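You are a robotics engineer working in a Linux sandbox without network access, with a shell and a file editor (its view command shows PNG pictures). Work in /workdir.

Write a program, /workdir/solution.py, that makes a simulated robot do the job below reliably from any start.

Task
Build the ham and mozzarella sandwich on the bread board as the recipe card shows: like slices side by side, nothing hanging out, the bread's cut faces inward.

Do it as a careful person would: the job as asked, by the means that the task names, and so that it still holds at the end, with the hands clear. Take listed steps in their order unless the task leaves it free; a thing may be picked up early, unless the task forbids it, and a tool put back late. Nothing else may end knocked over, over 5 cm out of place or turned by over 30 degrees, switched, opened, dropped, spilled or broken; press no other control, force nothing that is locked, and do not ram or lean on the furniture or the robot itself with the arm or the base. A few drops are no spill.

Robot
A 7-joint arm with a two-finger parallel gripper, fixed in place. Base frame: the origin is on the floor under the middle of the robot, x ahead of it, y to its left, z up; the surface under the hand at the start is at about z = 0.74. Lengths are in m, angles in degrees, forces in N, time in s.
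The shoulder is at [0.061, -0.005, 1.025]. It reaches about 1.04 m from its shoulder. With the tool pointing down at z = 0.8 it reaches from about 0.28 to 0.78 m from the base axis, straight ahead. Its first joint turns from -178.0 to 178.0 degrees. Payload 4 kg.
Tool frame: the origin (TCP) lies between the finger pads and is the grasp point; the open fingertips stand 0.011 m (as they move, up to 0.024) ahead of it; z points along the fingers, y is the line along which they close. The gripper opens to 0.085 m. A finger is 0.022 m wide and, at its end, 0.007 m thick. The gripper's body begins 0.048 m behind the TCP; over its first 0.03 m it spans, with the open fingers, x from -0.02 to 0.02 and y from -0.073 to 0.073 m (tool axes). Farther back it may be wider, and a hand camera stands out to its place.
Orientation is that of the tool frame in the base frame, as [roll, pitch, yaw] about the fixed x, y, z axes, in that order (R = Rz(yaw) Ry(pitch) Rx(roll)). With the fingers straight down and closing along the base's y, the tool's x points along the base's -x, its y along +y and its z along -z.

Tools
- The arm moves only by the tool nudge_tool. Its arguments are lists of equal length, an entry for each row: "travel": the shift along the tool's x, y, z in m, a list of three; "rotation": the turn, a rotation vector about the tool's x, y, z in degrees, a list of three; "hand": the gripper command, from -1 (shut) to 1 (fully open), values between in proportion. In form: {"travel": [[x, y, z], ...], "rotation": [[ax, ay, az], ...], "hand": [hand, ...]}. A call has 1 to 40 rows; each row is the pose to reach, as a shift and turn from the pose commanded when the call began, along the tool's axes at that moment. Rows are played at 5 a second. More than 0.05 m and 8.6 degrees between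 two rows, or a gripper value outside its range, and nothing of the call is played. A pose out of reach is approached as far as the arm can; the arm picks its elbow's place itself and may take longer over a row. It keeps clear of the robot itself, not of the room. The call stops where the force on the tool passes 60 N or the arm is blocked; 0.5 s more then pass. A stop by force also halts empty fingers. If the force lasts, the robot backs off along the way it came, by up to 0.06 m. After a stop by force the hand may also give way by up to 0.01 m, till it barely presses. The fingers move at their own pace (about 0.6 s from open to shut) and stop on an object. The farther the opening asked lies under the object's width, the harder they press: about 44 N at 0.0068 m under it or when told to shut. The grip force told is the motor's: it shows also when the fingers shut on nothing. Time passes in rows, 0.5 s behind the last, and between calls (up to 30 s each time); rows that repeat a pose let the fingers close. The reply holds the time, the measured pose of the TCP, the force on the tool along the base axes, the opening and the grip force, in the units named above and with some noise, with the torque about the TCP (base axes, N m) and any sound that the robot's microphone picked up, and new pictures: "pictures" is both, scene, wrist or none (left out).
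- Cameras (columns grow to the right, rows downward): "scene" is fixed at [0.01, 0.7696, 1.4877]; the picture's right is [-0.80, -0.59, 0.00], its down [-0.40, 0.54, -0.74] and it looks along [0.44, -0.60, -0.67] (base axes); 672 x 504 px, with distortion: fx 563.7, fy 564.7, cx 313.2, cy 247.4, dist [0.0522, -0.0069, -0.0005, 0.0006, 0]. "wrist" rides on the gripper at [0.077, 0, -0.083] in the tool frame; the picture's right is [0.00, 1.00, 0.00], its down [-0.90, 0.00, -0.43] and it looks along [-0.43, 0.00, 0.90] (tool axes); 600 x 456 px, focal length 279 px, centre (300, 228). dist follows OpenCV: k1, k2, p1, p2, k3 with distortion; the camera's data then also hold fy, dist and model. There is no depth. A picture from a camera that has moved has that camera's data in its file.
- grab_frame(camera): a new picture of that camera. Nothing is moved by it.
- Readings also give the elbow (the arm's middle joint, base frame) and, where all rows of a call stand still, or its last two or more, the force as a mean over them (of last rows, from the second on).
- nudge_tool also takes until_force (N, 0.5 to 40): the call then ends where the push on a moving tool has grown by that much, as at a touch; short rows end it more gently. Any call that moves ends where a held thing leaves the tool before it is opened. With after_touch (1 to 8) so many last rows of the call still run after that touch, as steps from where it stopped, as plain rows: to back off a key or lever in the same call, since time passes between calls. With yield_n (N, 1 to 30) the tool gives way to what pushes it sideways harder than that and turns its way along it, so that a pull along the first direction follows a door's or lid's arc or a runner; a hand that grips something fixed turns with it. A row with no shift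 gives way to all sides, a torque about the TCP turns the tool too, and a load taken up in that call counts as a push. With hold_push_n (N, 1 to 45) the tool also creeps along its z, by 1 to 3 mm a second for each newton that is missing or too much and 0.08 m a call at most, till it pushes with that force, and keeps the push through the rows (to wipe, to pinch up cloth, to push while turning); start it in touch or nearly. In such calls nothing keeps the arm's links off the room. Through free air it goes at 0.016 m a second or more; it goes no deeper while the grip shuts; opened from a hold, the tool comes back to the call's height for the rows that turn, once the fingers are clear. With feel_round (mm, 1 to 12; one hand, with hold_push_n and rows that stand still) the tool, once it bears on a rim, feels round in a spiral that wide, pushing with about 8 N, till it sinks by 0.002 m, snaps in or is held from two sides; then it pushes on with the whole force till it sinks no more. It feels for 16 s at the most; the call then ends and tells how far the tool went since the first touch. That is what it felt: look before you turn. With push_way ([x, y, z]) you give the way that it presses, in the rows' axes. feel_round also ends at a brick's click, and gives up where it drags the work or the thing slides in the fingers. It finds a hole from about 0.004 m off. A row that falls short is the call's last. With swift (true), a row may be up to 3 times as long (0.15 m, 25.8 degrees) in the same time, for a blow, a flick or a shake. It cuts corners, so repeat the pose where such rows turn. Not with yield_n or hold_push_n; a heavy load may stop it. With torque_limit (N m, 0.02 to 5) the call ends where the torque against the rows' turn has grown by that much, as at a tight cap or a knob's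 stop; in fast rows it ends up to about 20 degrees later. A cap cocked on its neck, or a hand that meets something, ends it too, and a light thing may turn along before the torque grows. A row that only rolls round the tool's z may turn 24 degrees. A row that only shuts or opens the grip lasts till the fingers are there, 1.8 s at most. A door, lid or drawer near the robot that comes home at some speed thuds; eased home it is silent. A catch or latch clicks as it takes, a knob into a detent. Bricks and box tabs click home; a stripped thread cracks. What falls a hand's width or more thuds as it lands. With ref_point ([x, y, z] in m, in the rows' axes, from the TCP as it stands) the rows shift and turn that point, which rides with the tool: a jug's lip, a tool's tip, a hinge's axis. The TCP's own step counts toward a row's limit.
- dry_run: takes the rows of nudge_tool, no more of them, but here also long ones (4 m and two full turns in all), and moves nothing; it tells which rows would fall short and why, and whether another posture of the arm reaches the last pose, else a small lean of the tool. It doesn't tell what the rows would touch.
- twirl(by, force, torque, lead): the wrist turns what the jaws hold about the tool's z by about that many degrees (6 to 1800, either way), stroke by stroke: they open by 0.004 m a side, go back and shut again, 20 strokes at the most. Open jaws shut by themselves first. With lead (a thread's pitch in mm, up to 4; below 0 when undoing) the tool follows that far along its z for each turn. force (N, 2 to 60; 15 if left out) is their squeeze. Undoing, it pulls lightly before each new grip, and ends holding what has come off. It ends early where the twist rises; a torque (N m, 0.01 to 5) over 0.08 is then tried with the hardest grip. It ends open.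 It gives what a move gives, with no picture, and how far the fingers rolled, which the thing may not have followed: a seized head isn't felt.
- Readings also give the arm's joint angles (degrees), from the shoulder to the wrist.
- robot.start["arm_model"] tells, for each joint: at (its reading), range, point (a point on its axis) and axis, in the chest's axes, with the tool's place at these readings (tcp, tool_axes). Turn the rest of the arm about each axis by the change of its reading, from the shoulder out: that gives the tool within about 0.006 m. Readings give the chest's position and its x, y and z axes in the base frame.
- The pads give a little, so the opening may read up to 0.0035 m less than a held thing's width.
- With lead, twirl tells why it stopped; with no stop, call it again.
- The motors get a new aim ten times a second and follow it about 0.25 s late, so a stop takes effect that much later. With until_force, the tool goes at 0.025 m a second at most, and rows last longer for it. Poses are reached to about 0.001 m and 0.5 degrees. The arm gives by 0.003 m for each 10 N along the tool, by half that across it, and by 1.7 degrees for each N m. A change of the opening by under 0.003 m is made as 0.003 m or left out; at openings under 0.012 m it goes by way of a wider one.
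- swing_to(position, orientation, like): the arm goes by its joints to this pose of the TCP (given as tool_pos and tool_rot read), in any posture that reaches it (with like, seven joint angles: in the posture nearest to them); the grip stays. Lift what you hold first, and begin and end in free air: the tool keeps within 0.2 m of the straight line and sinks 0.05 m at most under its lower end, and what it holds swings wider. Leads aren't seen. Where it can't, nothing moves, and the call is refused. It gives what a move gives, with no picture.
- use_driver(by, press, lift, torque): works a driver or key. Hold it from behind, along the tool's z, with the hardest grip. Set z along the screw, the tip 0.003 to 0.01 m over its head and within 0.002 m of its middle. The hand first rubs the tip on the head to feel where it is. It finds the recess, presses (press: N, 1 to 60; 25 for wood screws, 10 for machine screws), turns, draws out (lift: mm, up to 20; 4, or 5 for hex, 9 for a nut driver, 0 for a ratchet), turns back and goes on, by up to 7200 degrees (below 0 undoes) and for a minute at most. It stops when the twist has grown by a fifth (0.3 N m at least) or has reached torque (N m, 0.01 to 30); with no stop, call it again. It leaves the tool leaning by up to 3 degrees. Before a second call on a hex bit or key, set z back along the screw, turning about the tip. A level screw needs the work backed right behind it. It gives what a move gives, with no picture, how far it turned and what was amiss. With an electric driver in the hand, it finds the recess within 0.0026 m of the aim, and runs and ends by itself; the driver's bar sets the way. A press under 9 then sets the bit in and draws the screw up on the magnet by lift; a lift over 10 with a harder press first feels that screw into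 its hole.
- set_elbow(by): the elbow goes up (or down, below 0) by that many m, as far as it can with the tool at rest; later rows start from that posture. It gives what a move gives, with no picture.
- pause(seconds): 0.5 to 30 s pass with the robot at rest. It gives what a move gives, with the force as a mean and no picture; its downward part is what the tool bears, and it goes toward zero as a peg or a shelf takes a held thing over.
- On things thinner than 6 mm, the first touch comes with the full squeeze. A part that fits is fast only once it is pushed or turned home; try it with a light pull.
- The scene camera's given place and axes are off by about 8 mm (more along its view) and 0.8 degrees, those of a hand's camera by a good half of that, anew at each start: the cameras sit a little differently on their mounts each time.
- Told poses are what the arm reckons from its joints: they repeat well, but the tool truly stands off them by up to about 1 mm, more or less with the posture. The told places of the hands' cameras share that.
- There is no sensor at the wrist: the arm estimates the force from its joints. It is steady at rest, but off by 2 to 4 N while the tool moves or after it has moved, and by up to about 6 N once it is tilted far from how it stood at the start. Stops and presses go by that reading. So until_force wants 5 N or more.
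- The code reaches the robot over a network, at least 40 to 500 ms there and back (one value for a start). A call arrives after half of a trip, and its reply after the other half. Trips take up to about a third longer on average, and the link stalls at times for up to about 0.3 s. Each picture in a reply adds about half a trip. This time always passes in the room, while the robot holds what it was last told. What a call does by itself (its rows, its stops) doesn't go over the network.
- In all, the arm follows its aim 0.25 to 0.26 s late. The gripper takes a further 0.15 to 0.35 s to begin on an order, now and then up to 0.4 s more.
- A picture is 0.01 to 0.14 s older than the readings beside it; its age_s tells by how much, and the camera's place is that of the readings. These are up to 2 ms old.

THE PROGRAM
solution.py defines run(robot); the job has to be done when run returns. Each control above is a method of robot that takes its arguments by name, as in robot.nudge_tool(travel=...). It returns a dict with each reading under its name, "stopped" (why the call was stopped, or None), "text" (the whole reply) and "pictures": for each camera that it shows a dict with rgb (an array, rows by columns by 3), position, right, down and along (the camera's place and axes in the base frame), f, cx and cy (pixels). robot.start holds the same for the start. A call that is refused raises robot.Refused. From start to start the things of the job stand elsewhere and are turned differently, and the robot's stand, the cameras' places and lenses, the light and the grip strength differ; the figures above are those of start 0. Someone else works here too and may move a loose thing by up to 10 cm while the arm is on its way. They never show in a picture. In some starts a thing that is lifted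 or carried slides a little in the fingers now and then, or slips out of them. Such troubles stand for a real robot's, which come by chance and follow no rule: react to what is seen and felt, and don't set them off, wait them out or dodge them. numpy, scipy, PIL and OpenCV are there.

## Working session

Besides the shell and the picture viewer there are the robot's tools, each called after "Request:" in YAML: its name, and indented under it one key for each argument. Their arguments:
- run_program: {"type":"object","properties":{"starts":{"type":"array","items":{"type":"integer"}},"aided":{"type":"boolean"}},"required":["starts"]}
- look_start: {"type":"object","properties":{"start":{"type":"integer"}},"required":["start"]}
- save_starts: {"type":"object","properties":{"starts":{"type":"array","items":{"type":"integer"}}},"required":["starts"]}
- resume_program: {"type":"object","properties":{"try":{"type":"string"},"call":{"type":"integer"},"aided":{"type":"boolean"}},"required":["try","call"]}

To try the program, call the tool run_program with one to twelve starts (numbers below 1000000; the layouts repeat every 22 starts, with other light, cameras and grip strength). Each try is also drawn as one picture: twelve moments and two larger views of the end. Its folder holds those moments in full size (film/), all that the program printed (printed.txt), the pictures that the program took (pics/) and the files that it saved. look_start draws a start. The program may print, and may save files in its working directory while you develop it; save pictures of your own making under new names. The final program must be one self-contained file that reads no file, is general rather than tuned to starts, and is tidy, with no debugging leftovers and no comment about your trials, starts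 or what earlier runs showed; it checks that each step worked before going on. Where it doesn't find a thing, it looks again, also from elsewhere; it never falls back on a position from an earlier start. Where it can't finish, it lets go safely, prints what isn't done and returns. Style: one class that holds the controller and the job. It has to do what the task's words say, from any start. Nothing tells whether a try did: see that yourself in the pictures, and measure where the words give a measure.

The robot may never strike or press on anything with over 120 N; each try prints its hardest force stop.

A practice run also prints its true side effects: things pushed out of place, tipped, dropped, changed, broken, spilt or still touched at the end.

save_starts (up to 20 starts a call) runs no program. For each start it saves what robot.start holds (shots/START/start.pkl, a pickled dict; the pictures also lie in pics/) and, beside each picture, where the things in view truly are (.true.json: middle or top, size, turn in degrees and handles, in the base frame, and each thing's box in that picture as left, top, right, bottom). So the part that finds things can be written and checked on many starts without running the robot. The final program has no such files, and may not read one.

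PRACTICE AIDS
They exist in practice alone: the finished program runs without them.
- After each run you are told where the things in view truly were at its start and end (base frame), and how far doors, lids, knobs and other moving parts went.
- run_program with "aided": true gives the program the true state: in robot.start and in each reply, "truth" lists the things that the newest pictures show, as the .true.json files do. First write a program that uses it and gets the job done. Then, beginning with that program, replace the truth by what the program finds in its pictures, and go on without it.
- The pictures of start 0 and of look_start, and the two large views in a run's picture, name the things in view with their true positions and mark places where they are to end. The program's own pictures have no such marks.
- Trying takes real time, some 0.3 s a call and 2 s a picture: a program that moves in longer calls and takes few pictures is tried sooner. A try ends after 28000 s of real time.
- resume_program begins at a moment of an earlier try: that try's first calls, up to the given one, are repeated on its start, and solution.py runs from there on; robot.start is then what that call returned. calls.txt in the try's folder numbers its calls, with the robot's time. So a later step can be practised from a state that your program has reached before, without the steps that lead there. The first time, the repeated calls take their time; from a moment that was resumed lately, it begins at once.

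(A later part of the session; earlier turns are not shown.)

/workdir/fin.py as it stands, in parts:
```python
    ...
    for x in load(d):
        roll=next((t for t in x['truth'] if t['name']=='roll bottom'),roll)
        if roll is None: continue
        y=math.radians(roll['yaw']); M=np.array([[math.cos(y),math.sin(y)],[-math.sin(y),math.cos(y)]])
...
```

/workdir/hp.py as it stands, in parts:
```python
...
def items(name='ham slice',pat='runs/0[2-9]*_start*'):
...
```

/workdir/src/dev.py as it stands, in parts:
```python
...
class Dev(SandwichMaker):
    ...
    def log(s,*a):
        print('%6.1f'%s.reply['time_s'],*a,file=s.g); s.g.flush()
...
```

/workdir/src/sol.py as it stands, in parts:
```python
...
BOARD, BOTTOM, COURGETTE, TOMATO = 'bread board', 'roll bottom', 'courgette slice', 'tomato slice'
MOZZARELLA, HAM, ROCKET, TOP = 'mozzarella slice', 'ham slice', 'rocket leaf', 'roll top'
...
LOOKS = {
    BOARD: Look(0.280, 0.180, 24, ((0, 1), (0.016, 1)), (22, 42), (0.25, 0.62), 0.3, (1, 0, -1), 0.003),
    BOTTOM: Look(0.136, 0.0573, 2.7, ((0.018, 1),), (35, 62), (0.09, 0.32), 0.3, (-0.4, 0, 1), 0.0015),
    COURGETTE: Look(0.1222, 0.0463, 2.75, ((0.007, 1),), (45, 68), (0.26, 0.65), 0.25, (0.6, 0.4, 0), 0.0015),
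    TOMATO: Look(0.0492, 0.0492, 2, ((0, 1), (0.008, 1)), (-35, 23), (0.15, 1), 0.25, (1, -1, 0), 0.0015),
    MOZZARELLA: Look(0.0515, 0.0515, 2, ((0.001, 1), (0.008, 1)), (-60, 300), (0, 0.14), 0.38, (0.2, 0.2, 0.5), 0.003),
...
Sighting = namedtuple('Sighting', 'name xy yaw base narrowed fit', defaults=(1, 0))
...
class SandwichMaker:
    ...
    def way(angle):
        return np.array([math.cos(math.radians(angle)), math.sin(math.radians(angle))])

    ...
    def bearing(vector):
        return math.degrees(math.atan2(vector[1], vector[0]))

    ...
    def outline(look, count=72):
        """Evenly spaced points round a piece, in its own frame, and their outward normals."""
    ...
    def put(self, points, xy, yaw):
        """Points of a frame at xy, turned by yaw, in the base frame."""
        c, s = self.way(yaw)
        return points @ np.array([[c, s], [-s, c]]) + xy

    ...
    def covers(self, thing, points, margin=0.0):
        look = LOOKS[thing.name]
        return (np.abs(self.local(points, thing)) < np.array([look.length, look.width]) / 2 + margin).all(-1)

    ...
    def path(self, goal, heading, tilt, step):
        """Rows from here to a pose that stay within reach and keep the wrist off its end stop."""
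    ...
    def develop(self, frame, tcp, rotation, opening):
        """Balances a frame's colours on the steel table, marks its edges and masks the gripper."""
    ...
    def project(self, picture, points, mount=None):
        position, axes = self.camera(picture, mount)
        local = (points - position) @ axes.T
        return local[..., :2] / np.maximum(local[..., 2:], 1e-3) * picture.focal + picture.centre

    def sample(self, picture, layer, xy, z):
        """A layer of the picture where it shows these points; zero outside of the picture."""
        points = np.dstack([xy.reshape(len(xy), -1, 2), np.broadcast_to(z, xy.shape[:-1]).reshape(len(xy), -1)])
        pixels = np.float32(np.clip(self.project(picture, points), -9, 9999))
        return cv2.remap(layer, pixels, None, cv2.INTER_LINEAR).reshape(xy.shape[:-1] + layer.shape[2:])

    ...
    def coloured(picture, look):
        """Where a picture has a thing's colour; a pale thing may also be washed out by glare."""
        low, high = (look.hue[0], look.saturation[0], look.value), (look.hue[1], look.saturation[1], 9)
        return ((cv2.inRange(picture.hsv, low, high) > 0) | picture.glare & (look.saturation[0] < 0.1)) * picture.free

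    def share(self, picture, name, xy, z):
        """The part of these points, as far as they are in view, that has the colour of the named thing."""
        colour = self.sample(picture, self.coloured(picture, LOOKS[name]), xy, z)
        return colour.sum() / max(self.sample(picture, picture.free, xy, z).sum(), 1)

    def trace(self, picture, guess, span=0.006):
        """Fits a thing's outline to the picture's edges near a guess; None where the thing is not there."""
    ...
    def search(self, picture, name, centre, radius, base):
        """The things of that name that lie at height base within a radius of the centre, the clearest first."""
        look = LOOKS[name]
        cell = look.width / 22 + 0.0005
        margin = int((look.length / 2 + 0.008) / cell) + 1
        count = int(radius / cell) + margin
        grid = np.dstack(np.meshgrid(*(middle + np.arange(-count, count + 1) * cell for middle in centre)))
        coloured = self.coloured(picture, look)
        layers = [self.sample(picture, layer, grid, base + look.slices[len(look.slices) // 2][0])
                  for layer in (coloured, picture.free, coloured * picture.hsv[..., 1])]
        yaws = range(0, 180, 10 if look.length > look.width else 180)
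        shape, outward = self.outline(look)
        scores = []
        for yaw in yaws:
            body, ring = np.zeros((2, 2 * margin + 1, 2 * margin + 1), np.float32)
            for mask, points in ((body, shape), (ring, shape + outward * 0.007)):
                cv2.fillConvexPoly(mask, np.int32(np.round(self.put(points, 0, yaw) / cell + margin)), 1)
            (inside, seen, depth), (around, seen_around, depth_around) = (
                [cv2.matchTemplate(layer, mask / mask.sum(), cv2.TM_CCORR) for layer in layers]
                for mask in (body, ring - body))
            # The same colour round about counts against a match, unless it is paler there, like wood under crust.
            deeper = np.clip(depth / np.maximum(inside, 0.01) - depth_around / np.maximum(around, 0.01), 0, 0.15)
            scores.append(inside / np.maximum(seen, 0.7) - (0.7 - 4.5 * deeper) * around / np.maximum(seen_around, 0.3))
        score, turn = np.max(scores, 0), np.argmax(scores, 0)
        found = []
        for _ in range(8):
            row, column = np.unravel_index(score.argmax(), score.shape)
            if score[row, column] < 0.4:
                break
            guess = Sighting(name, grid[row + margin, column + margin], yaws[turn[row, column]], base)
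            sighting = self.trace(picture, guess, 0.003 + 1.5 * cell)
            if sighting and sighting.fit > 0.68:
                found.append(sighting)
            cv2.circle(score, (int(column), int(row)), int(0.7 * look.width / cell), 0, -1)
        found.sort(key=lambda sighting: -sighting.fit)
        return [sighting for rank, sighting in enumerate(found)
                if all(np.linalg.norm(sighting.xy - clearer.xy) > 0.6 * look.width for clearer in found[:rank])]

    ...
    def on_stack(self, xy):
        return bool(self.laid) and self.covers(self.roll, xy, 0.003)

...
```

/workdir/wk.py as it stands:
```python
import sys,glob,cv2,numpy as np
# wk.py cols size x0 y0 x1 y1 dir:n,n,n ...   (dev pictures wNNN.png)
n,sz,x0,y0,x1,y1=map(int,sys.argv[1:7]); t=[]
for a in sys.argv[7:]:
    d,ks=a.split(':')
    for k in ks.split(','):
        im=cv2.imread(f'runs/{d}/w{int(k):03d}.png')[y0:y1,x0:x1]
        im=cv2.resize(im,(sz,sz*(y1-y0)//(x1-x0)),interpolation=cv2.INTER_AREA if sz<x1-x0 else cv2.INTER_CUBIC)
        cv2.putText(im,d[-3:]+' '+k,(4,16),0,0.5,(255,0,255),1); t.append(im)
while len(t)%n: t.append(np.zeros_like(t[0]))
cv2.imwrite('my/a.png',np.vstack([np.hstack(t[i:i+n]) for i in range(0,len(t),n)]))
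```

```bash
cd /workdir && awk '$1>=654 && $1<=700' runs/053_start2/dev.txt | grep -v "stands" | cut -c1-130 | head -30; grep -h "> drag<" runs/053_start*/dev.txt | awk '{print $4,$0}' | sed 's/ *[0-9.]* *> drag<advance<run//' | cut -c1-60 | tr '\n' ';' | sed 's/  */ /g; s/cmd 18.0 w//g; s/miss//g' | cut -c1-2500
```

```text
 654.1    > move<view<locate 14 miss [-0.2  0.2 -0.2] F -0.5 cmd 85.0 w 84.8 g 0.0
 654.1   pic 95 view<locate<advance roll top
 654.1 locate (<roll top [0.4862 0.3174] yaw 114 base 0.7438 fit 0.92 | true-[ 3.3 -1.3] yaw 3 z 0.765 tilt 10>, pic) w 0.0848 g 0
 654.1 choose_grip None w 0.0848 g 0.0 F -0.5
 654.1 drag > (<roll top [0.4862 0.3174] yaw 114 base 0.7438 fit 0.92 | true-[ 3.3 -1.3] yaw 3 z 0.765 tilt 10>)
 655.7    > move<view<drag 3 miss [0.  0.2 0.5] F 0.9 cmd 85.0 w 84.8 g 0.0
 655.7   pic 96 view<drag<advance roll top
 658.1    > move<drag<advance 4 miss [ 0.2 -0.1 -0.4] F 0.7 cmd 18.0 w 18.0 g 0.1
 660.6    > descend<touch<drag 10 miss [0.  0.8 7.4] F 0.7 cmd 18.0 w 18.0 g 0.2
 660.6   STOP descend<touch<drag stopped in row 10: the force on the tool changed by as much as was ask [0.4909, 0.3217, 0.8047] [
 661.9    > descend<touch<drag 3 miss [0.3 0.9 5.6] F 2.5 cmd 18.0 w 18.0 g 0.0
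 661.9   STOP descend<touch<drag stopped in row 3: the force on the tool changed by as much as was aske [0.4912, 0.3218, 0.8029] [
 663.0    > descend<touch<drag 3 miss [0.7 0.9 3.7] F 7.8 cmd 18.0 w 18.0 g 0.1
 663.0 touch 0.7755 w 0.018 g 0.1 F 7.8
 664.0    > rise<drag<advance 2 miss [ 0.1 -0.1  1. ] F 9.1 cmd 18.0 w 18.0 g 0.0
 672.0    > drag<advance<run 37 miss [  1.5   0.8 -17.1] F 1.1 cmd 18.0 w 18.0 g 0.1
 673.1    > rise<drag<advance 3 miss [-0.2 -0.6  0.1] F 0.9 cmd 18.0 w 18.0 g 0.1
 675.1    > hand<view<locate 4 miss [0.1 0.  0.4] F 0.9 cmd 85.0 w 85.2 g 0.1
 676.3    > move<view<locate 3 miss [-0.2  0.5  0.4] F 2.7 cmd 85.0 w 85.2 g 0.1
 676.3   pic 97 view<locate<advance roll top
 676.3 locate (<roll top [0.4889 0.3177] yaw 113 base 0.7438 fit 0.97 | true-[ 9.4 -4.2] yaw 6 z 0.764 tilt 10>, pic) w 0.0852 g 0
 676.3 choose_grip None w 0.0852 g 0.1 F 2.7
 676.3 drag > (<roll top [0.4889 0.3177] yaw 113 base 0.7438 fit 0.97 | true-[ 9.4 -4.2] yaw 6 z 0.764 tilt 10>)
 678.3    > move<view<drag 6 miss [ 0.   0.2 -0.4] F 1.4 cmd 85.0 w 85.2 g 0.2
 678.3   pic 98 view<drag<advance roll top
 680.1    > move<drag<advance 4 miss [ 0.7 -0.1  0.1] F 0.9 cmd 18.0 w 17.6 g 0.1
 682.6    > descend<touch<drag 10 miss [ 0.  -0.2  7.5] F 1.2 cmd 18.0 w 17.6 g 0.2
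 682.6   STOP descend<touch<drag stopped in row 9: the force on the tool changed by as much as was aske [0.4936, 0.3209, 0.8048] [
 683.8    > descend<touch<drag 3 miss [0.6 0.5 5.9] F 0.7 cmd 18.0 w 17.6 g 0.0
 683.8   STOP descend<touch<drag stopped in row 3: the force on the tool changed by as much as was aske [0.4942, 0.3216, 0.8032] [
34 34  [ 2. 2.2 -13.8] F 2.9  18.2 g 0.7;17 17  [ 3.1 -0.3 -8.6] F 5.1  18.5 g 1.6;7 7  [-0.6 -0.4 0.6] F 5.2  17.6 g 0.4;7 7  [-0.7 -1. -0.2] F 4.5  18.1 g 0.1;10 10  [ 1.8 0.3 -5.5] F 3.1  18.5 g 0.9;10 10  [-1.2 -1. 0.3] F 3.8  18.1 g 0.0;7 7  [-0.8 -0. 0.2] F 1.7  17.6 g 0.1;37 37  [ 1.6 0.8 -8.1] F 1.4  18.1 g 0.8;7 7  [-0.8 -1.3 -0.2] F 2.4  17.5 g 0.6;37 37  [ 2.6 1.7 -18.2] F 0.9  18.0 g 0.1;33 33  [-1.2 0.2 -8.6] F 1.7  18.0 g 0.0;37 37  [ 1.5 0.8 -17.1] F 1.1  18.0 g 0.1;34 34  [ 2.1 1.5 -18.4] F 1.4  17.6 g 0.1;34 34  [ 3.2 1.6 -21.4] F 1.6  18.4 g 0.1;34 34  [ 0.5 0.1 -15.2] F 1.8  18.4 g 0.0;30 30  [ 0.5 0.5 -15.7] F 2.0  18.4 g 0.0;37 37  [ 2.9 2. -23.8] F 0.4  18.0 g 0.1;34 34  [ 1.1 1.1 -19.6] F 0.6  18.0 g 0.0;13 13  [ 1.9 1.4 -14.3] F 3.3  17.5 g 0.0;10 10  [ 2.8 0.6 -13.6] F 6.0  18.5 g 1.3;24 24  [ 1.3 0.5 -13.5] F 2.3  18.0 g 0.2;17 17  [ 2.4 0.6 -13.3] F 2.6  18.7 g 0.8;37 37  [ 4.4 1.8 -23.2] F 4.6  18.4 g 1.0;21 21  [ 2.6 1. -17.2] F 0.6  18.1 g 0.0;23 23  [ 1.9 1.7 -15.3] F 2.8  18.3 g 0.0;
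```

```bash
cd /workdir && awk '$1>=650 && $1<=900' runs/053_start2/dev.txt | grep " pic " | awk '{print $1,$3,$4}' | tr '\n' ';'; awk '$1>=750 && $1<=800' runs/053_start9/dev.txt | grep " pic " | awk '{print $1,$3,$4}' | tr '\n' ';'
```

```text
654.1 95 view<locate<advance;655.7 96 view<drag<advance;676.3 97 view<locate<advance;678.3 98 view<drag<advance;697.9 99 view<locate<advance;699.8 100 view<drag<advance;718.3 101 view<locate<advance;720.2 102 view<drag<advance;740.4 103 view<locate<advance;742.3 104 view<drag<advance;761.5 105 view<locate<advance;763.5 106 view<drag<advance;782.6 107 view<locate<advance;784.5 108 view<drag<advance;801.8 109 view<locate<advance;805.7 110 lower_around<advance<run;819.1 111 carry<advance<run;830.5 112 view<locate<advance;834.0 113 lower_around<advance<run;839.1 114 view<locate<advance;842.5 115 lower_around<advance<run;847.2 116 view<locate<advance;850.5 117 lower_around<advance<run;855.4 118 view<locate<advance;858.7 119 lower_around<advance<run;872.1 120 carry<advance<run;882.1 121 carry<advance<run;753.2 100 view<locate<advance;755.4 101 view<drag<advance;779.1 102 view<locate<advance;781.9 103 lower_around<advance<run;
```

```bash
cd /workdir && python3 wk.py 4 400 0 0 600 456 053_start2:96,98,108,110,113,120,121 053_start9:103
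```

```text
(no output)
```

View /workdir/my/a.png

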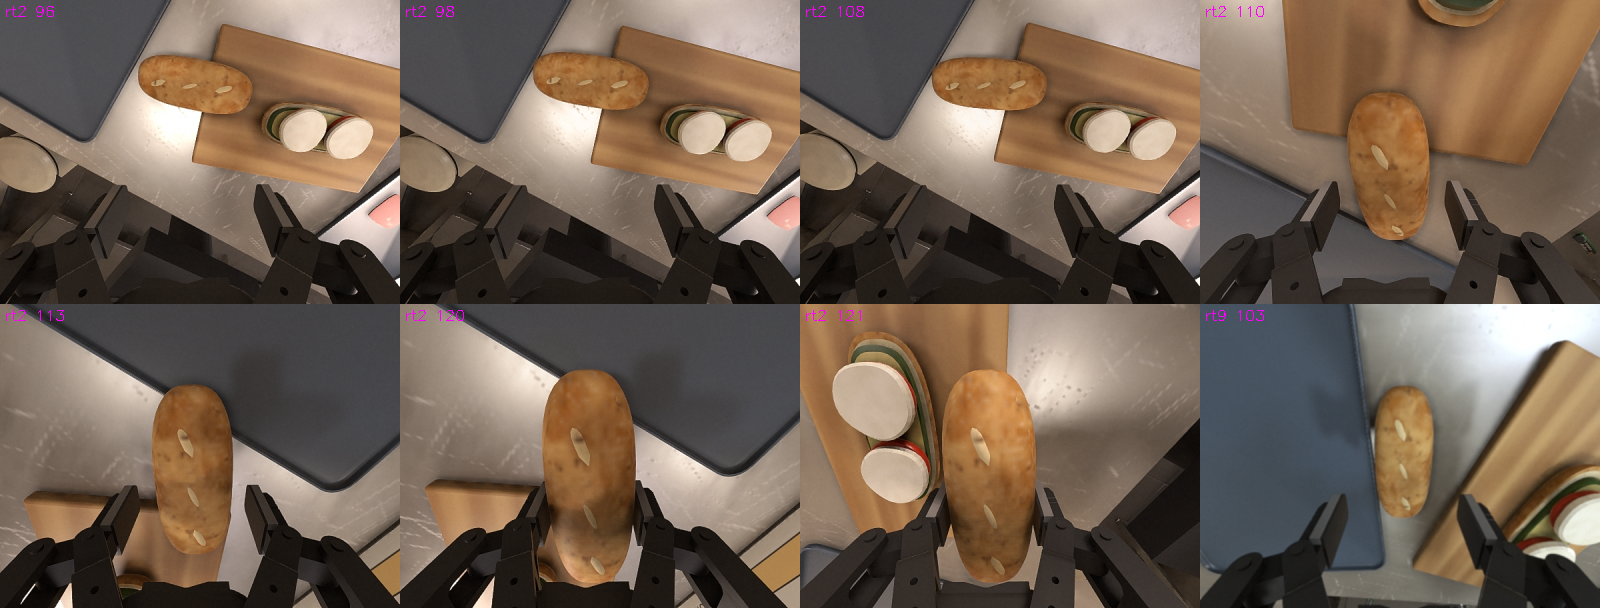

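```bash
cd /workdir && cat dv.py; cat > t10.py <<'E'
import sys,glob,json,cv2,numpy as np,importlib.util,collections
from multiprocessing import Pool
from scipy.spatial.transform import Rotation
spec=importlib.util.spec_from_file_location('m',sys.argv[1]); m=importlib.util.module_from_spec(spec); spec.loader.exec_module(m)
cv2.setNumThreads(1)
class R: start={}
def one(d):
    s=m.SandwichMaker(R); out=[]; board=None
    for l in open(d+'/log.jsonl'):
        x=json.loads(l); tag=x['tag']
        board=next((t for t in x['truth'] if t['name']=='bread board'),board)
        if s.white is not None and not (tag.startswith('view<locate') or tag.startswith('view<survey<locate')): continue
        c=dict(x['cam']); c['rgb']=cv2.imread(f"{d}/w{x['k']:03d}.png")[:,:,::-1].copy()
        pic=s.develop(c,np.array(x['tool'][0]),Rotation.from_euler('xyz',x['tool'][1],degrees=True),x['tool'][2]); s.mount=np.array(x['mount'])
        if not s.mount.any(): continue
        name=tag.split(' ',1)[1]
        if name not in m.LOOKS or 'find_board' in tag or 'follow' in tag: continue
        sv='survey' in tag
        tcp=np.array(x['tool'][0]); eye=np.array(c['position']); al=np.array(c['along'])
        centre=(eye+al*(0.744-eye[2])/al[2])[:2] if sv else tcp[:2]+0.025*s.way(s.bearing(Rotation.from_euler('xyz',x['tool'][1],degrees=True).apply([1,0,0])))
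        rad=.36 if sv else .13
        F=[p for b in (.744,.756) for p in s.search(pic,name,centre,rad,b)]
        T=[t for t in x['truth'] if t['name']==name]
        for t in T:
            q=np.array(t['centre']); px=s.project(pic,q)
            if q[2]>.772 or np.linalg.norm(q[:2]-centre)>rad or not(40<px[0]<560 and 40<px[1]<290): continue
            hit=[p for p in F if np.linalg.norm(p.xy-q[:2])<.02]
            out.append((d,x['k'],name,'sv' if sv else 'near','hit' if hit else 'MISS',round(q[2],3),t.get('tilt')))
        for p in F:
            if all(np.linalg.norm(p.xy-t['centre'][:2])>.045 for t in T): out.append((d,x['k'],name,'sv' if sv else 'near','FALSE',np.round(p.xy,2).tolist(),round(p.fit,2)))
    return out
if __name__=='__main__':
    ds=[d for r in sys.argv[2:] for d in sorted(glob.glob(f'runs/{r}*'))]
    res=sum(Pool(8).map(one,ds),[])
    print(sorted(collections.Counter((r[2][:9],r[3],r[4]) for r in res).items()))
    print(' '.join(f"{r[0][5:].replace('_start',':')}/{r[1]} {r[2][:8]} {r[4][0]} {r[5]} {r[6]};" for r in res if r[4]!='hit')[:3500])
E
nproc; time python3 t10.py src/sol.py 053
```

```text
import json,cv2,glob,numpy as np,math
def load(d):
    L=[json.loads(l) for l in open(d+'/log.jsonl')]
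    for x in L: x['file']=f'{d}/w{x["k"]:03d}.png'
    return L
def rect(x,c,z,yaw=0,half=(0.08,0.08),res=0.0004,img=None):
    cam=x['cam']; img=cv2.imread(x['file']) if img is None else img
    a=math.radians(yaw); u=np.array([math.cos(a),math.sin(a),0]); v=np.array([math.sin(a),-math.cos(a),0])
    n=(int(2*half[0]/res),int(2*half[1]/res))
    o=np.array([c[0],c[1],z])-u*half[0]-v*half[1]-np.array(cam['position'])
    K=np.array([[cam['f'],0,cam['cx']],[0,cam['f'],cam['cy']],[0,0,1]])
    H=K@np.array([cam['right'],cam['down'],cam['along']])@np.c_[u*res,v*res,o]
    return cv2.warpPerspective(img,H,n,flags=cv2.INTER_LINEAR|cv2.WARP_INVERSE_MAP)
def yaw_of(t):
    if 'own_corners' in t:
        q=np.array(t['own_corners']); e=max([q[1]-q[0],q[2]-q[1]],key=np.linalg.norm); return math.degrees(math.atan2(e[1],e[0]))
    return t.get('yaw',0)
2
[(('courgette', 'near', 'MISS'), 1), (('courgette', 'near', 'hit'), 46), (('courgette', 'sv', 'hit'), 2), (('mozzarell', 'near', 'FALSE'), 1), (('mozzarell', 'near', 'MISS'), 2), (('mozzarell', 'near', 'hit'), 32), (('mozzarell', 'sv', 'FALSE'), 4), (('mozzarell', 'sv', 'MISS'), 11), (('mozzarell', 'sv', 'hit'), 1), (('roll bott', 'near', 'hit'), 28), (('roll bott', 'sv', 'MISS'), 9), (('roll top', 'near', 'MISS'), 5), (('roll top', 'near', 'hit'), 49), (('roll top', 'sv', 'MISS'), 9), (('roll top', 'sv', 'hit'), 3), (('tomato sl', 'near', 'hit'), 55), (('tomato sl', 'sv', 'hit'), 3)]
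053:0/27 roll bot M 0.758 28; 053:0/28 roll bot M 0.758 28; 053:0/29 roll bot M 0.758 28; 053:0/30 roll bot M 0.758 28; 053:0/39 roll bot M 0.758 28; 053:0/40 roll bot M 0.758 28; 053:0/42 roll bot M 0.758 28; 053:0/43 roll bot M 0.758 28; 053:0/44 roll bot M 0.758 28; 053:136/29 courgett M 0.755 31; 053:136/86 mozzarel M 0.745 None; 053:136/87 mozzarel M 0.745 None; 053:136/94 mozzarel M 0.745 None; 053:136/95 mozzarel M 0.745 None; 053:136/96 mozzarel M 0.745 None; 053:136/100 mozzarel F [0.58, 0.18] 1.0; 053:136/100 mozzarel F [0.58, 0.19] 1.0; 053:136/101 mozzarel M 0.745 None; 053:136/102 mozzarel M 0.745 None; 053:136/103 mozzarel M 0.745 None; 053:136/104 mozzarel M 0.745 None; 053:136/105 mozzarel M 0.745 None; 053:136/111 mozzarel M 0.745 None; 053:136/112 mozzarel M 0.745 None; 053:136/113 mozzarel M 0.745 None; 053:136/115 mozzarel F [0.58, 0.18] 0.98; 053:136/115 mozzarel F [0.57, 0.18] 0.98; 053:2/59 mozzarel F [0.58, 0.01] 0.71; 053:3/103 roll top M 0.752 180; 053:3/105 roll top M 0.752 180; 053:3/106 roll top M 0.752 180; 053:3/107 roll top M 0.752 180; 053:3/108 roll top M 0.752 180; 053:3/112 roll top M 0.752 180; 053:3/113 roll top M 0.752 180; 053:3/114 roll top M 0.752 180; 053:3/123 roll top M 0.752 180; 053:3/124 roll top M 0.752 180; 053:3/125 roll top M 0.752 180; 053:3/126 roll top M 0.752 180; 053:3/127 roll top M 0.752 180; 053:3/128 roll top M 0.752 180;
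real	0m39.000s
user	1m10.140s
sys	0m1.575s
```

```bash
cd /workdir && cp src/sol.py src/sol_053.py && python3 - <<'E'
p='src/sol.py'; s=open(p).read()
def rep(a,b):
    global s
    assert s.count(a)==1,(a,s.count(a)); s=s.replace(a,b)
rep('''        layers = [self.sample(picture, layer, grid, base + look.slices[len(look.slices) // 2][0])
                  for layer in (coloured, picture.free, coloured * picture.hsv[..., 1])]
''','''        *layers, edges = (self.sample(picture, layer, grid, base + look.slices[len(look.slices) // 2][0])
                          for layer in (coloured, picture.free, coloured * picture.hsv[..., 1], picture.edges))
''')
rep('''            scores.append(inside / np.maximum(seen, 0.7) - (0.7 - 4.5 * deeper) * around / np.maximum(seen_around, 0.3))
''','''            scores.append(inside / np.maximum(seen, 0.7) - (0.7 - 4.5 * deeper) * around / np.maximum(seen_around, 0.3))
            if name == MOZZARELLA:
                # On the steel it stands out by its rim alone.
                rim = cv2.morphologyEx(body, cv2.MORPH_GRADIENT, None)
                scores[-1] += 0.5 * inside * cv2.matchTemplate(edges, rim / rim.sum() - body / body.sum(), cv2.TM_CCORR)
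''')
open(p,'w').write(s)
E
cat > t11.py <<'E'
import sys,json,cv2,numpy as np
sys.path.insert(0,'src'); import sol as m
from scipy.spatial.transform import Rotation
class R: start={}
def pics(d,ks):
    s=m.SandwichMaker(R)
    for l in open('runs/'+d+'/log.jsonl'):
        x=json.loads(l)
        if s.white is not None and x['k'] not in ks: continue
        c=dict(x['cam']); c['rgb']=cv2.imread(f"runs/{d}/w{x['k']:03d}.png")[:,:,::-1].copy()
        pic=s.develop(c,np.array(x['tool'][0]),Rotation.from_euler('xyz',x['tool'][1],degrees=True),x['tool'][2]); s.mount=np.array(x['mount'])
        if x['k'] in ks: yield s,x,pic
if __name__=='__main__':
  for s,x,pic in pics('053_start136',[86,87,94,95,96,101,102,103,104,105,111,112,113]):
    xy=np.array([.618,.079]); t=s.trace(pic,m.Sighting(m.MOZZARELLA,xy,0,.744))
    print(x['k'],t and (np.round(t.xy,3).tolist(),round(t.fit,2)),[(np.round(p.xy,3).tolist(),round(p.fit,2)) for p in s.search(pic,m.MOZZARELLA,xy+.03,.13,.744)])
  for s,x,pic in pics('053_start0',[21,27,28,29,30,39,40,42,43,44]):
    xy=np.array([.432,.219]); o=[]
    for nar,b in ((1,.744),(.85,.744),(.85,.752),(.75,.744)):
        t=s.trace(pic,m.Sighting(m.BOTTOM,xy,88,b,nar),.008); o.append(t and round(t.fit,2))
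    print(x['k'],o,round(float(s.share(pic,m.BOTTOM,s.put(s.outline(m.LOOKS[m.BOTTOM])[0]*.5,xy,88),.765)),2),len(s.search(pic,m.BOTTOM,xy+.03,.13,.744)))
E
python3 t11.py
```

```text
86 ([0.62, 0.079], np.float64(1.0)) []
87 ([0.619, 0.079], np.float64(0.97)) []
94 ([0.62, 0.077], np.float64(1.0)) []
95 ([0.62, 0.078], np.float64(0.98)) []
96 ([0.618, 0.079], np.float64(0.87)) [([0.613, 0.246], np.float64(0.94))]
101 ([0.616, 0.079], np.float64(0.59)) [([0.631, 0.223], np.float64(0.92))]
102 ([0.617, 0.079], np.float64(0.72)) []
103 ([0.618, 0.079], np.float64(0.84)) [([0.621, 0.249], np.float64(1.0))]
104 ([0.62, 0.078], np.float64(1.0)) []
105 ([0.62, 0.077], np.float64(1.0)) []
111 ([0.621, 0.077], np.float64(0.99)) []
112 ([0.62, 0.079], np.float64(0.94)) [([0.615, 0.247], np.float64(0.92))]
113 ([0.618, 0.08], np.float64(0.87)) []
21 [None, None, np.float64(0.56), np.float64(0.92)] 0.98 0
27 [None, np.float64(0.67), np.float64(0.67), np.float64(0.58)] 1.0 0
28 [None, None, None, np.float64(0.76)] 0.99 0
29 [None, None, None, np.float64(0.6)] 0.83 0
30 [None, np.float64(0.58), None, np.float64(0.76)] 0.78 0
39 [None, np.float64(0.75), np.float64(0.76), np.float64(0.7)] 1.0 0
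40 [None, np.float64(0.75), np.float64(0.75), None] 1.0 0
42 [np.float64(0.64), np.float64(0.84), np.float64(0.84), None] 1.0 0
43 [None, np.float64(0.63), np.float64(0.63), np.float64(0.79)] 1.0 0
44 [None, np.float64(0.62), np.float64(0.62), np.float64(0.92)] 0.99 0
```

```bash
cd /workdir && cat > t12.py <<'E'
from t11 import *
T=[]
for s,x,pic in pics('053_start136',[86,87,94,95,96,102,104,111]):
    xy=np.array([.618,.079]); cell=.0515/22+.0005
    g=np.dstack(np.meshgrid(*(c+np.arange(-25,26)*cell for c in xy)))
    L=[s.sample(pic,l,g,.752) for l in (pic.rgb,np.dstack([s.coloured(pic,m.LOOKS[m.MOZZARELLA])]*3),np.dstack([pic.edges]*3))]
    T.append(np.vstack([cv2.resize(np.uint8(np.clip(l,0,1)*255)[:,:,::-1],(180,180),interpolation=cv2.INTER_NEAREST) for l in L]))
cv2.imwrite('my/a.png',np.hstack(T))
E
python3 t12.py
```

```text
(no output)
```

View /workdir/my/a.png

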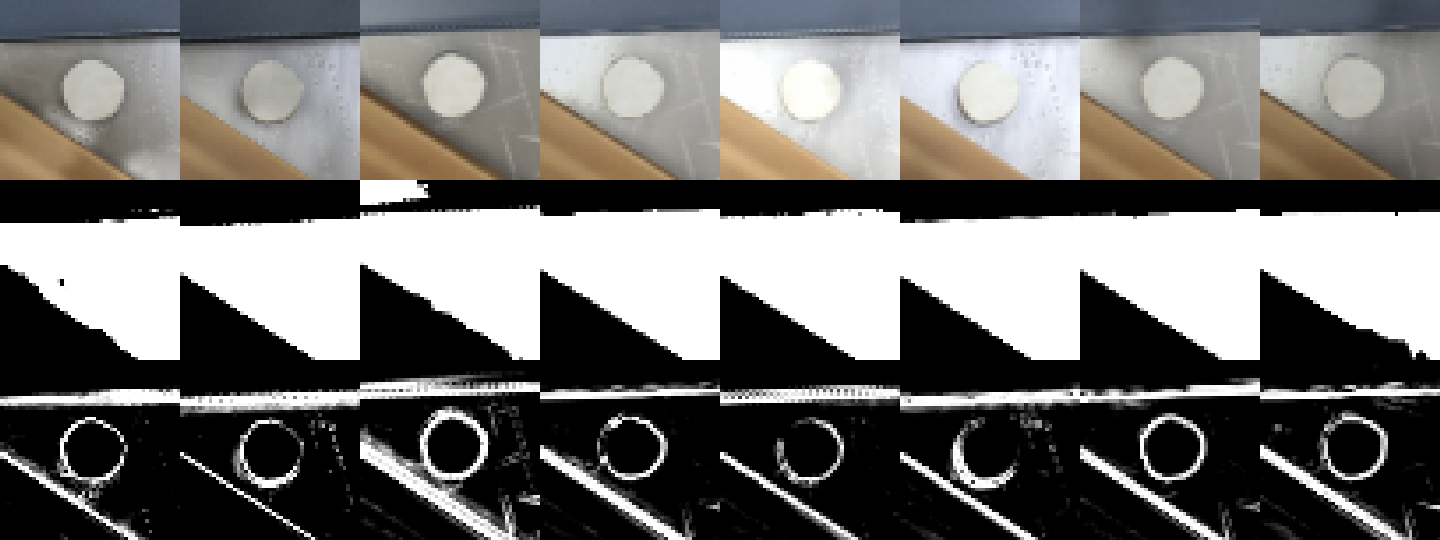

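```bash
cd /workdir && python3 - <<'E'
p='src/sol.py'; s=open(p).read()
def rep(a,b):
    global s
    assert s.count(a)==1,(a,s.count(a)); s=s.replace(a,b)
rep('''                scores[-1] += 0.5 * inside * cv2.matchTemplate(edges, rim / rim.sum() - body / body.sum(), cv2.TM_CCORR)
''','''                scores[-1] += 1.5 * inside * cv2.matchTemplate(edges, rim / rim.sum() - body / body.sum(), cv2.TM_CCORR)
''')
rep('''            sighting = self.trace(picture, guess, 0.003 + 1.5 * cell)
            if sighting and sighting.fit > 0.68:
                found.append(sighting)
''','''            for narrowed in (1, 0.87, 0.75) if leaning else (1,):
                sighting = self.trace(picture, guess._replace(narrowed=narrowed), 0.003 + 1.5 * cell)
                if sighting and sighting.fit > 0.68:
                    found.append(sighting)
                    break
''')
rep('''        found = []
        for _ in range(8):
            row, column''','''        # A long piece that has slipped and leans on something looks narrower.
        found, leaning = [], name in (BOTTOM, COURGETTE, TOP) and self.tries[len(self.laid)]
        for _ in range(8):
            row, column''')
open(p,'w').write(s)
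E
sed -i 's/s=m.SandwichMaker(R); out=\[\]/s=m.SandwichMaker(R); s.tries[0]=1; out=[]/' t10.py; sed -i 's/    s=m.SandwichMaker(R)$/    s=m.SandwichMaker(R); s.tries[0]=1/' t11.py; python3 t11.py | sed 's/np.float64//g'; python3 t10.py src/sol.py 053 | sed 's/053:3\/1[0-9]* roll top M 0.752 180;//g'
```

```text
86 ([0.62, 0.079], (1.0)) []
87 ([0.619, 0.079], (0.97)) []
94 ([0.62, 0.077], (1.0)) [([0.62, 0.077], (1.0))]
95 ([0.62, 0.078], (0.98)) []
96 ([0.618, 0.079], (0.87)) [([0.613, 0.246], (0.94))]
101 ([0.616, 0.079], (0.59)) [([0.631, 0.223], (0.92))]
102 ([0.617, 0.079], (0.72)) []
103 ([0.618, 0.079], (0.84)) [([0.621, 0.249], (1.0))]
104 ([0.62, 0.078], (1.0)) [([0.62, 0.078], (1.0))]
105 ([0.62, 0.077], (1.0)) [([0.62, 0.077], (1.0))]
111 ([0.621, 0.077], (0.99)) [([0.621, 0.077], (0.99))]
112 ([0.62, 0.079], (0.94)) [([0.615, 0.247], (0.92))]
113 ([0.618, 0.08], (0.87)) []
21 [None, None, (0.56), (0.92)] 0.98 1
27 [None, (0.67), (0.67), (0.58)] 1.0 0
28 [None, None, None, (0.76)] 0.99 1
29 [None, None, None, (0.6)] 0.83 0
30 [None, (0.58), None, (0.76)] 0.78 1
39 [None, (0.75), (0.76), (0.7)] 1.0 1
40 [None, (0.75), (0.75), None] 1.0 1
42 [(0.64), (0.84), (0.84), None] 1.0 1
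43 [None, (0.63), (0.63), (0.79)] 1.0 1
44 [None, (0.62), (0.62), (0.92)] 0.99 1
[(('courgette', 'near', 'hit'), 47), (('courgette', 'sv', 'hit'), 2), (('mozzarell', 'near', 'FALSE'), 2), (('mozzarell', 'near', 'MISS'), 2), (('mozzarell', 'near', 'hit'), 32), (('mozzarell', 'sv', 'FALSE'), 4), (('mozzarell', 'sv', 'MISS'), 10), (('mozzarell', 'sv', 'hit'), 2), (('roll bott', 'near', 'hit'), 28), (('roll bott', 'sv', 'MISS'), 2), (('roll bott', 'sv', 'hit'), 7), (('roll top', 'near', 'FALSE'), 1), (('roll top', 'near', 'MISS'), 5), (('roll top', 'near', 'hit'), 49), (('roll top', 'sv', 'FALSE'), 1), (('roll top', 'sv', 'MISS'), 9), (('roll top', 'sv', 'hit'), 3), (('tomato sl', 'near', 'hit'), 55), (('tomato sl', 'sv', 'hit'), 3)]
053:0/27 roll bot M 0.758 28; 053:0/29 roll bot M 0.758 28; 053:136/86 mozzarel M 0.745 None; 053:136/87 mozzarel M 0.745 None; 053:136/94 mozzarel M 0.745 None; 053:136/95 mozzarel M 0.745 None; 053:136/96 mozzarel M 0.745 None; 053:136/100 mozzarel F [0.58, 0.18] 1.0; 053:136/100 mozzarel F [0.58, 0.19] 1.0; 053:136/101 mozzarel M 0.745 None; 053:136/102 mozzarel M 0.745 None; 053:136/103 mozzarel M 0.745 None; 053:136/104 mozzarel M 0.745 None; 053:136/111 mozzarel M 0.745 None; 053:136/112 mozzarel M 0.745 None; 053:136/113 mozzarel M 0.745 None; 053:136/115 mozzarel F [0.58, 0.18] 0.98; 053:136/115 mozzarel F [0.57, 0.18] 0.98; 053:2/59 mozzarel F [0.58, 0.01] 0.73; 053:2/59 mozzarel F [0.58, 0.01] 0.74; 053:2/89 roll top F [0.75, 0.32] 0.74;             053:3/126 roll top F [0.73, 0.45] 0.74;  
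```

```bash
cd /workdir && python3 - <<'E'
p='src/sol.py'; s=open(p).read()
def rep(a,b):
    global s
    assert s.count(a)==1,(a,s.count(a)); s=s.replace(a,b)
rep('''        # A long piece that has slipped and leans on something looks narrower.
        found, leaning = [], name in (BOTTOM, COURGETTE, TOP) and self.tries[len(self.laid)]
''','''        found = []
''')
rep('''            for narrowed in (1, 0.87, 0.75) if leaning else (1,):
''','''            # A long piece that has slipped and leans on board or stack looks narrower.
            leaning = name in (BOTTOM, COURGETTE, TOP) and self.board and self.covers(self.board, guess.xy, 0.04)
            for narrowed in (1, 0.87, 0.75) if leaning and not self.on_stack(guess.xy) else (1,):
''')
open(p,'w').write(s)
E
cat > t12.py <<'E'
from t11 import *
import sol
for s,x,pic in pics('053_start136',[86,87,95,96]):
    xy=np.array([.618,.079]); o=[]
    tr=s.trace
    def t(pic,g,sp):
        r=tr(pic,g,sp); f=sys._getframe(1).f_locals; o.append((np.round((g.xy-xy)*1e3).tolist(),round(float(f['score'][f['row'],f['column']]),2),r and round(float(r.fit),2))); return r
    s.trace=t; s.search(pic,m.MOZZARELLA,xy+.03,.13,.744); del s.trace
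    print(x['k'],o)
E
python3 t12.py
```

```text
86 [([-47.0, -13.0], 0.93, None), ([33.0, 39.0], 0.72, None), ([50.0, -18.0], 0.71, None), ([87.0, -18.0], 0.7, None), ([2.0, -15.0], 0.63, None), ([73.0, 64.0], 0.63, None), ([4.0, 19.0], 0.51, None), ([-18.0, 158.0], 0.4, None)]
87 [([-50.0, -13.0], 0.92, 0.59), ([67.0, -18.0], 0.73, None), ([141.0, -21.0], 0.67, None), ([13.0, -15.0], 0.66, None), ([33.0, 41.0], 0.61, None), ([107.0, -18.0], 0.55, None), ([95.0, 81.0], 0.52, None), ([64.0, 61.0], 0.5, None)]
95 [([-52.0, -18.0], 0.92, None), ([33.0, 36.0], 0.73, None), ([78.0, 67.0], 0.66, None), ([47.0, -24.0], 0.65, None), ([121.0, -27.0], 0.64, None), ([135.0, 101.0], 0.63, None), ([-13.0, 7.0], 0.62, None), ([155.0, -30.0], 0.61, None)]
96 [([-4.0, 158.0], 0.98, 0.94), ([-61.0, -18.0], 0.88, None), ([104.0, -24.0], 0.79, None), ([30.0, 39.0], 0.65, None), ([44.0, -24.0], 0.65, None), ([-4.0, -21.0], 0.63, None), ([70.0, 64.0], 0.61, None), ([104.0, 87.0], 0.61, None)]
```

```bash
cd /workdir && cat > t12.py <<'E'
from t11 import *
for s,x,pic in pics('053_start136',[86,95]):
    xy=np.array([.618,.079]); o=[]
    def t(pic,g,sp):
        f=sys._getframe(1).f_locals
        if o: return
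        o.append(1); rim,body=f['rim'],f['body']; c=f['score'].shape[0]//2
        for k in (rim/rim.sum(),body/body.sum()): print(np.round(cv2.matchTemplate(f['edges'],k,cv2.TM_CCORR)[c-1:c+2,c-1:c+2],2).tolist())
        mg=f['margin']; print(body[mg].astype(int),rim[mg].astype(int),np.round(f['edges'][c+mg,c:c+2*mg+1],1),sep='\n')
    s.trace=t; s.search(pic,m.MOZZARELLA,xy,.13,.744); del s.trace
E
python3 t12.py
```

```text
[[0.23000000417232513, 0.27000001072883606, 0.3100000023841858], [0.25999999046325684, 0.3400000035762787, 0.3700000047683716], [0.27000001072883606, 0.3100000023841858, 0.3199999928474426]]
[[0.14000000059604645, 0.1599999964237213, 0.17000000178813934], [0.17000000178813934, 0.20000000298023224, 0.20000000298023224], [0.18000000715255737, 0.1899999976158142, 0.1899999976158142]]
[0 0 0 1 1 1 1 1 1 1 1 1 1 1 1 1 1 1 1 1 1 1 0 0 0]
[0 0 1 1 0 0 0 0 0 0 0 0 0 0 0 0 0 0 0 0 0 1 1 0 0]
[0.  0.  0.  0.  1.  0.1 0.  0.  0.  0.  0.  0.  0.  0.  0.  0.  0.  0.
 0.  0.  0.  0.  0.7 0.  0. ]
[[0.30000001192092896, 0.3499999940395355, 0.30000001192092896], [0.30000001192092896, 0.33000001311302185, 0.28999999165534973], [0.2800000011920929, 0.27000001072883606, 0.23999999463558197]]
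[[0.17000000178813934, 0.20999999344348907, 0.20999999344348907], [0.1599999964237213, 0.20000000298023224, 0.20000000298023224], [0.12999999523162842, 0.15000000596046448, 0.1599999964237213]]
[0 0 0 1 1 1 1 1 1 1 1 1 1 1 1 1 1 1 1 1 1 1 0 0 0]
[0 0 1 1 0 0 0 0 0 0 0 0 0 0 0 0 0 0 0 0 0 1 1 0 0]
[0.  0.  0.  0.5 0.  0.  0.  0.  0.  0.  0.  0.  0.  0.  0.  0.  0.  0.
 0.  0.  0.  0.9 0.6 0.  0. ]
```

```bash
cd /workdir && python3 - <<'E'
p='src/sol.py'; s=open(p).read()
def rep(a,b):
    global s
    assert s.count(a)==1,(a,s.count(a)); s=s.replace(a,b)
rep('''                rim = cv2.morphologyEx(body, cv2.MORPH_GRADIENT, None)
                scores[-1] += 1.5 * inside * cv2.matchTemplate(edges, rim / rim.sum() - body / body.sum(), cv2.TM_CCORR)
''','''                rim = body - cv2.erode(body, None)
                scores[-1] += 1.5 * inside * cv2.matchTemplate(cv2.dilate(edges, None), rim / rim.sum(), cv2.TM_CCORR)
''')
open(p,'w').write(s)
E
python3 - <<'E'
p='/workdir/t10.py'; s=open(p).read()
s=s.replace("        sv='survey' in tag\n","""        sv='survey' in tag
        if board: s.board=m.Sighting(m.BOARD,np.array(board['centre'][:2]),board['yaw'],.74)
        if roll and roll['centre'][2]>.762 and name!=m.BOTTOM: s.roll=m.Sighting(m.BOTTOM,np.array(roll['centre'][:2]),roll['yaw'],.756); s.laid=[s.roll]
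""").replace("board=None","board=roll=None").replace("        if s.white is not None and","        roll=next((t for t in x['truth'] if t['name']=='roll bottom'),roll)\n        if s.white is not None and")
s=s.replace("for p in s.search(pic,name,centre,rad,b)]","for p in s.search(pic,name,centre,rad,b) if not s.on_stack(p.xy) and bool(s.board and s.covers(s.board,p.xy))==(b>.75)]")
open(p,'w').write(s)
E
python3 t11.py | head -13| sed 's/np.float64//g'; python3 t10.py src/sol.py 053 051 | sed 's/053:3\/1[0-9]* roll top M 0.752 180;//g'
```

```text
86 ([0.62, 0.079], (1.0)) [([0.62, 0.079], (1.0))]
87 ([0.619, 0.079], (0.97)) [([0.619, 0.079], (0.97))]
94 ([0.62, 0.077], (1.0)) [([0.62, 0.077], (1.0))]
95 ([0.62, 0.078], (0.98)) [([0.62, 0.078], (0.98))]
96 ([0.618, 0.079], (0.87)) [([0.613, 0.246], (0.94)), ([0.618, 0.079], (0.87))]
101 ([0.616, 0.079], (0.59)) [([0.631, 0.223], (0.92))]
102 ([0.617, 0.079], (0.72)) [([0.617, 0.079], (0.72))]
103 ([0.618, 0.079], (0.84)) [([0.621, 0.249], (1.0)), ([0.618, 0.079], (0.84))]
104 ([0.62, 0.078], (1.0)) [([0.62, 0.078], (1.0))]
105 ([0.62, 0.077], (1.0)) [([0.62, 0.077], (1.0))]
111 ([0.621, 0.077], (0.99)) [([0.621, 0.077], (0.99))]
112 ([0.62, 0.079], (0.94)) [([0.62, 0.079], (0.94)), ([0.615, 0.247], (0.93))]
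113 ([0.618, 0.08], (0.87)) [([0.618, 0.08], (0.87))]
[(('courgette', 'near', 'hit'), 59), (('courgette', 'sv', 'hit'), 2), (('ham slice', 'near', 'hit'), 24), (('mozzarell', 'near', 'FALSE'), 1), (('mozzarell', 'near', 'hit'), 58), (('mozzarell', 'sv', 'FALSE'), 2), (('mozzarell', 'sv', 'MISS'), 1), (('mozzarell', 'sv', 'hit'), 11), (('rocket le', 'near', 'hit'), 24), (('roll bott', 'near', 'hit'), 44), (('roll bott', 'sv', 'MISS'), 2), (('roll bott', 'sv', 'hit'), 7), (('roll top', 'near', 'MISS'), 5), (('roll top', 'near', 'hit'), 66), (('roll top', 'sv', 'MISS'), 9), (('roll top', 'sv', 'hit'), 3), (('tomato sl', 'near', 'MISS'), 1), (('tomato sl', 'near', 'hit'), 78), (('tomato sl', 'sv', 'hit'), 3)]
053:0/27 roll bot M 0.758 28; 053:0/29 roll bot M 0.758 28; 053:11/55 tomato s M 0.756 34; 053:136/96 mozzarel F [0.97, 0.11] 0.7; 053:136/101 mozzarel M 0.745 None; 053:136/112 mozzarel F [0.97, 0.11] 0.73;               051:116/41 mozzarel F [0.63, 0.09] 0.74;
```

```bash
cd /workdir && grep -h "locate (<mozz" runs/0[3-5]*/dev.txt | sed 's/.*fit \([0-9.]*\).*/\1/' | sort -n | uniq -c | head -12 | tr '\n' ';'; python3 wk.py 3 500 0 0 600 456 051_start116:41 053_start136:96 053_start11:55
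```

```text
      1 0.86;      1 0.94;      1 0.96;      1 0.97;     12 0.99;    213 1.00;
```

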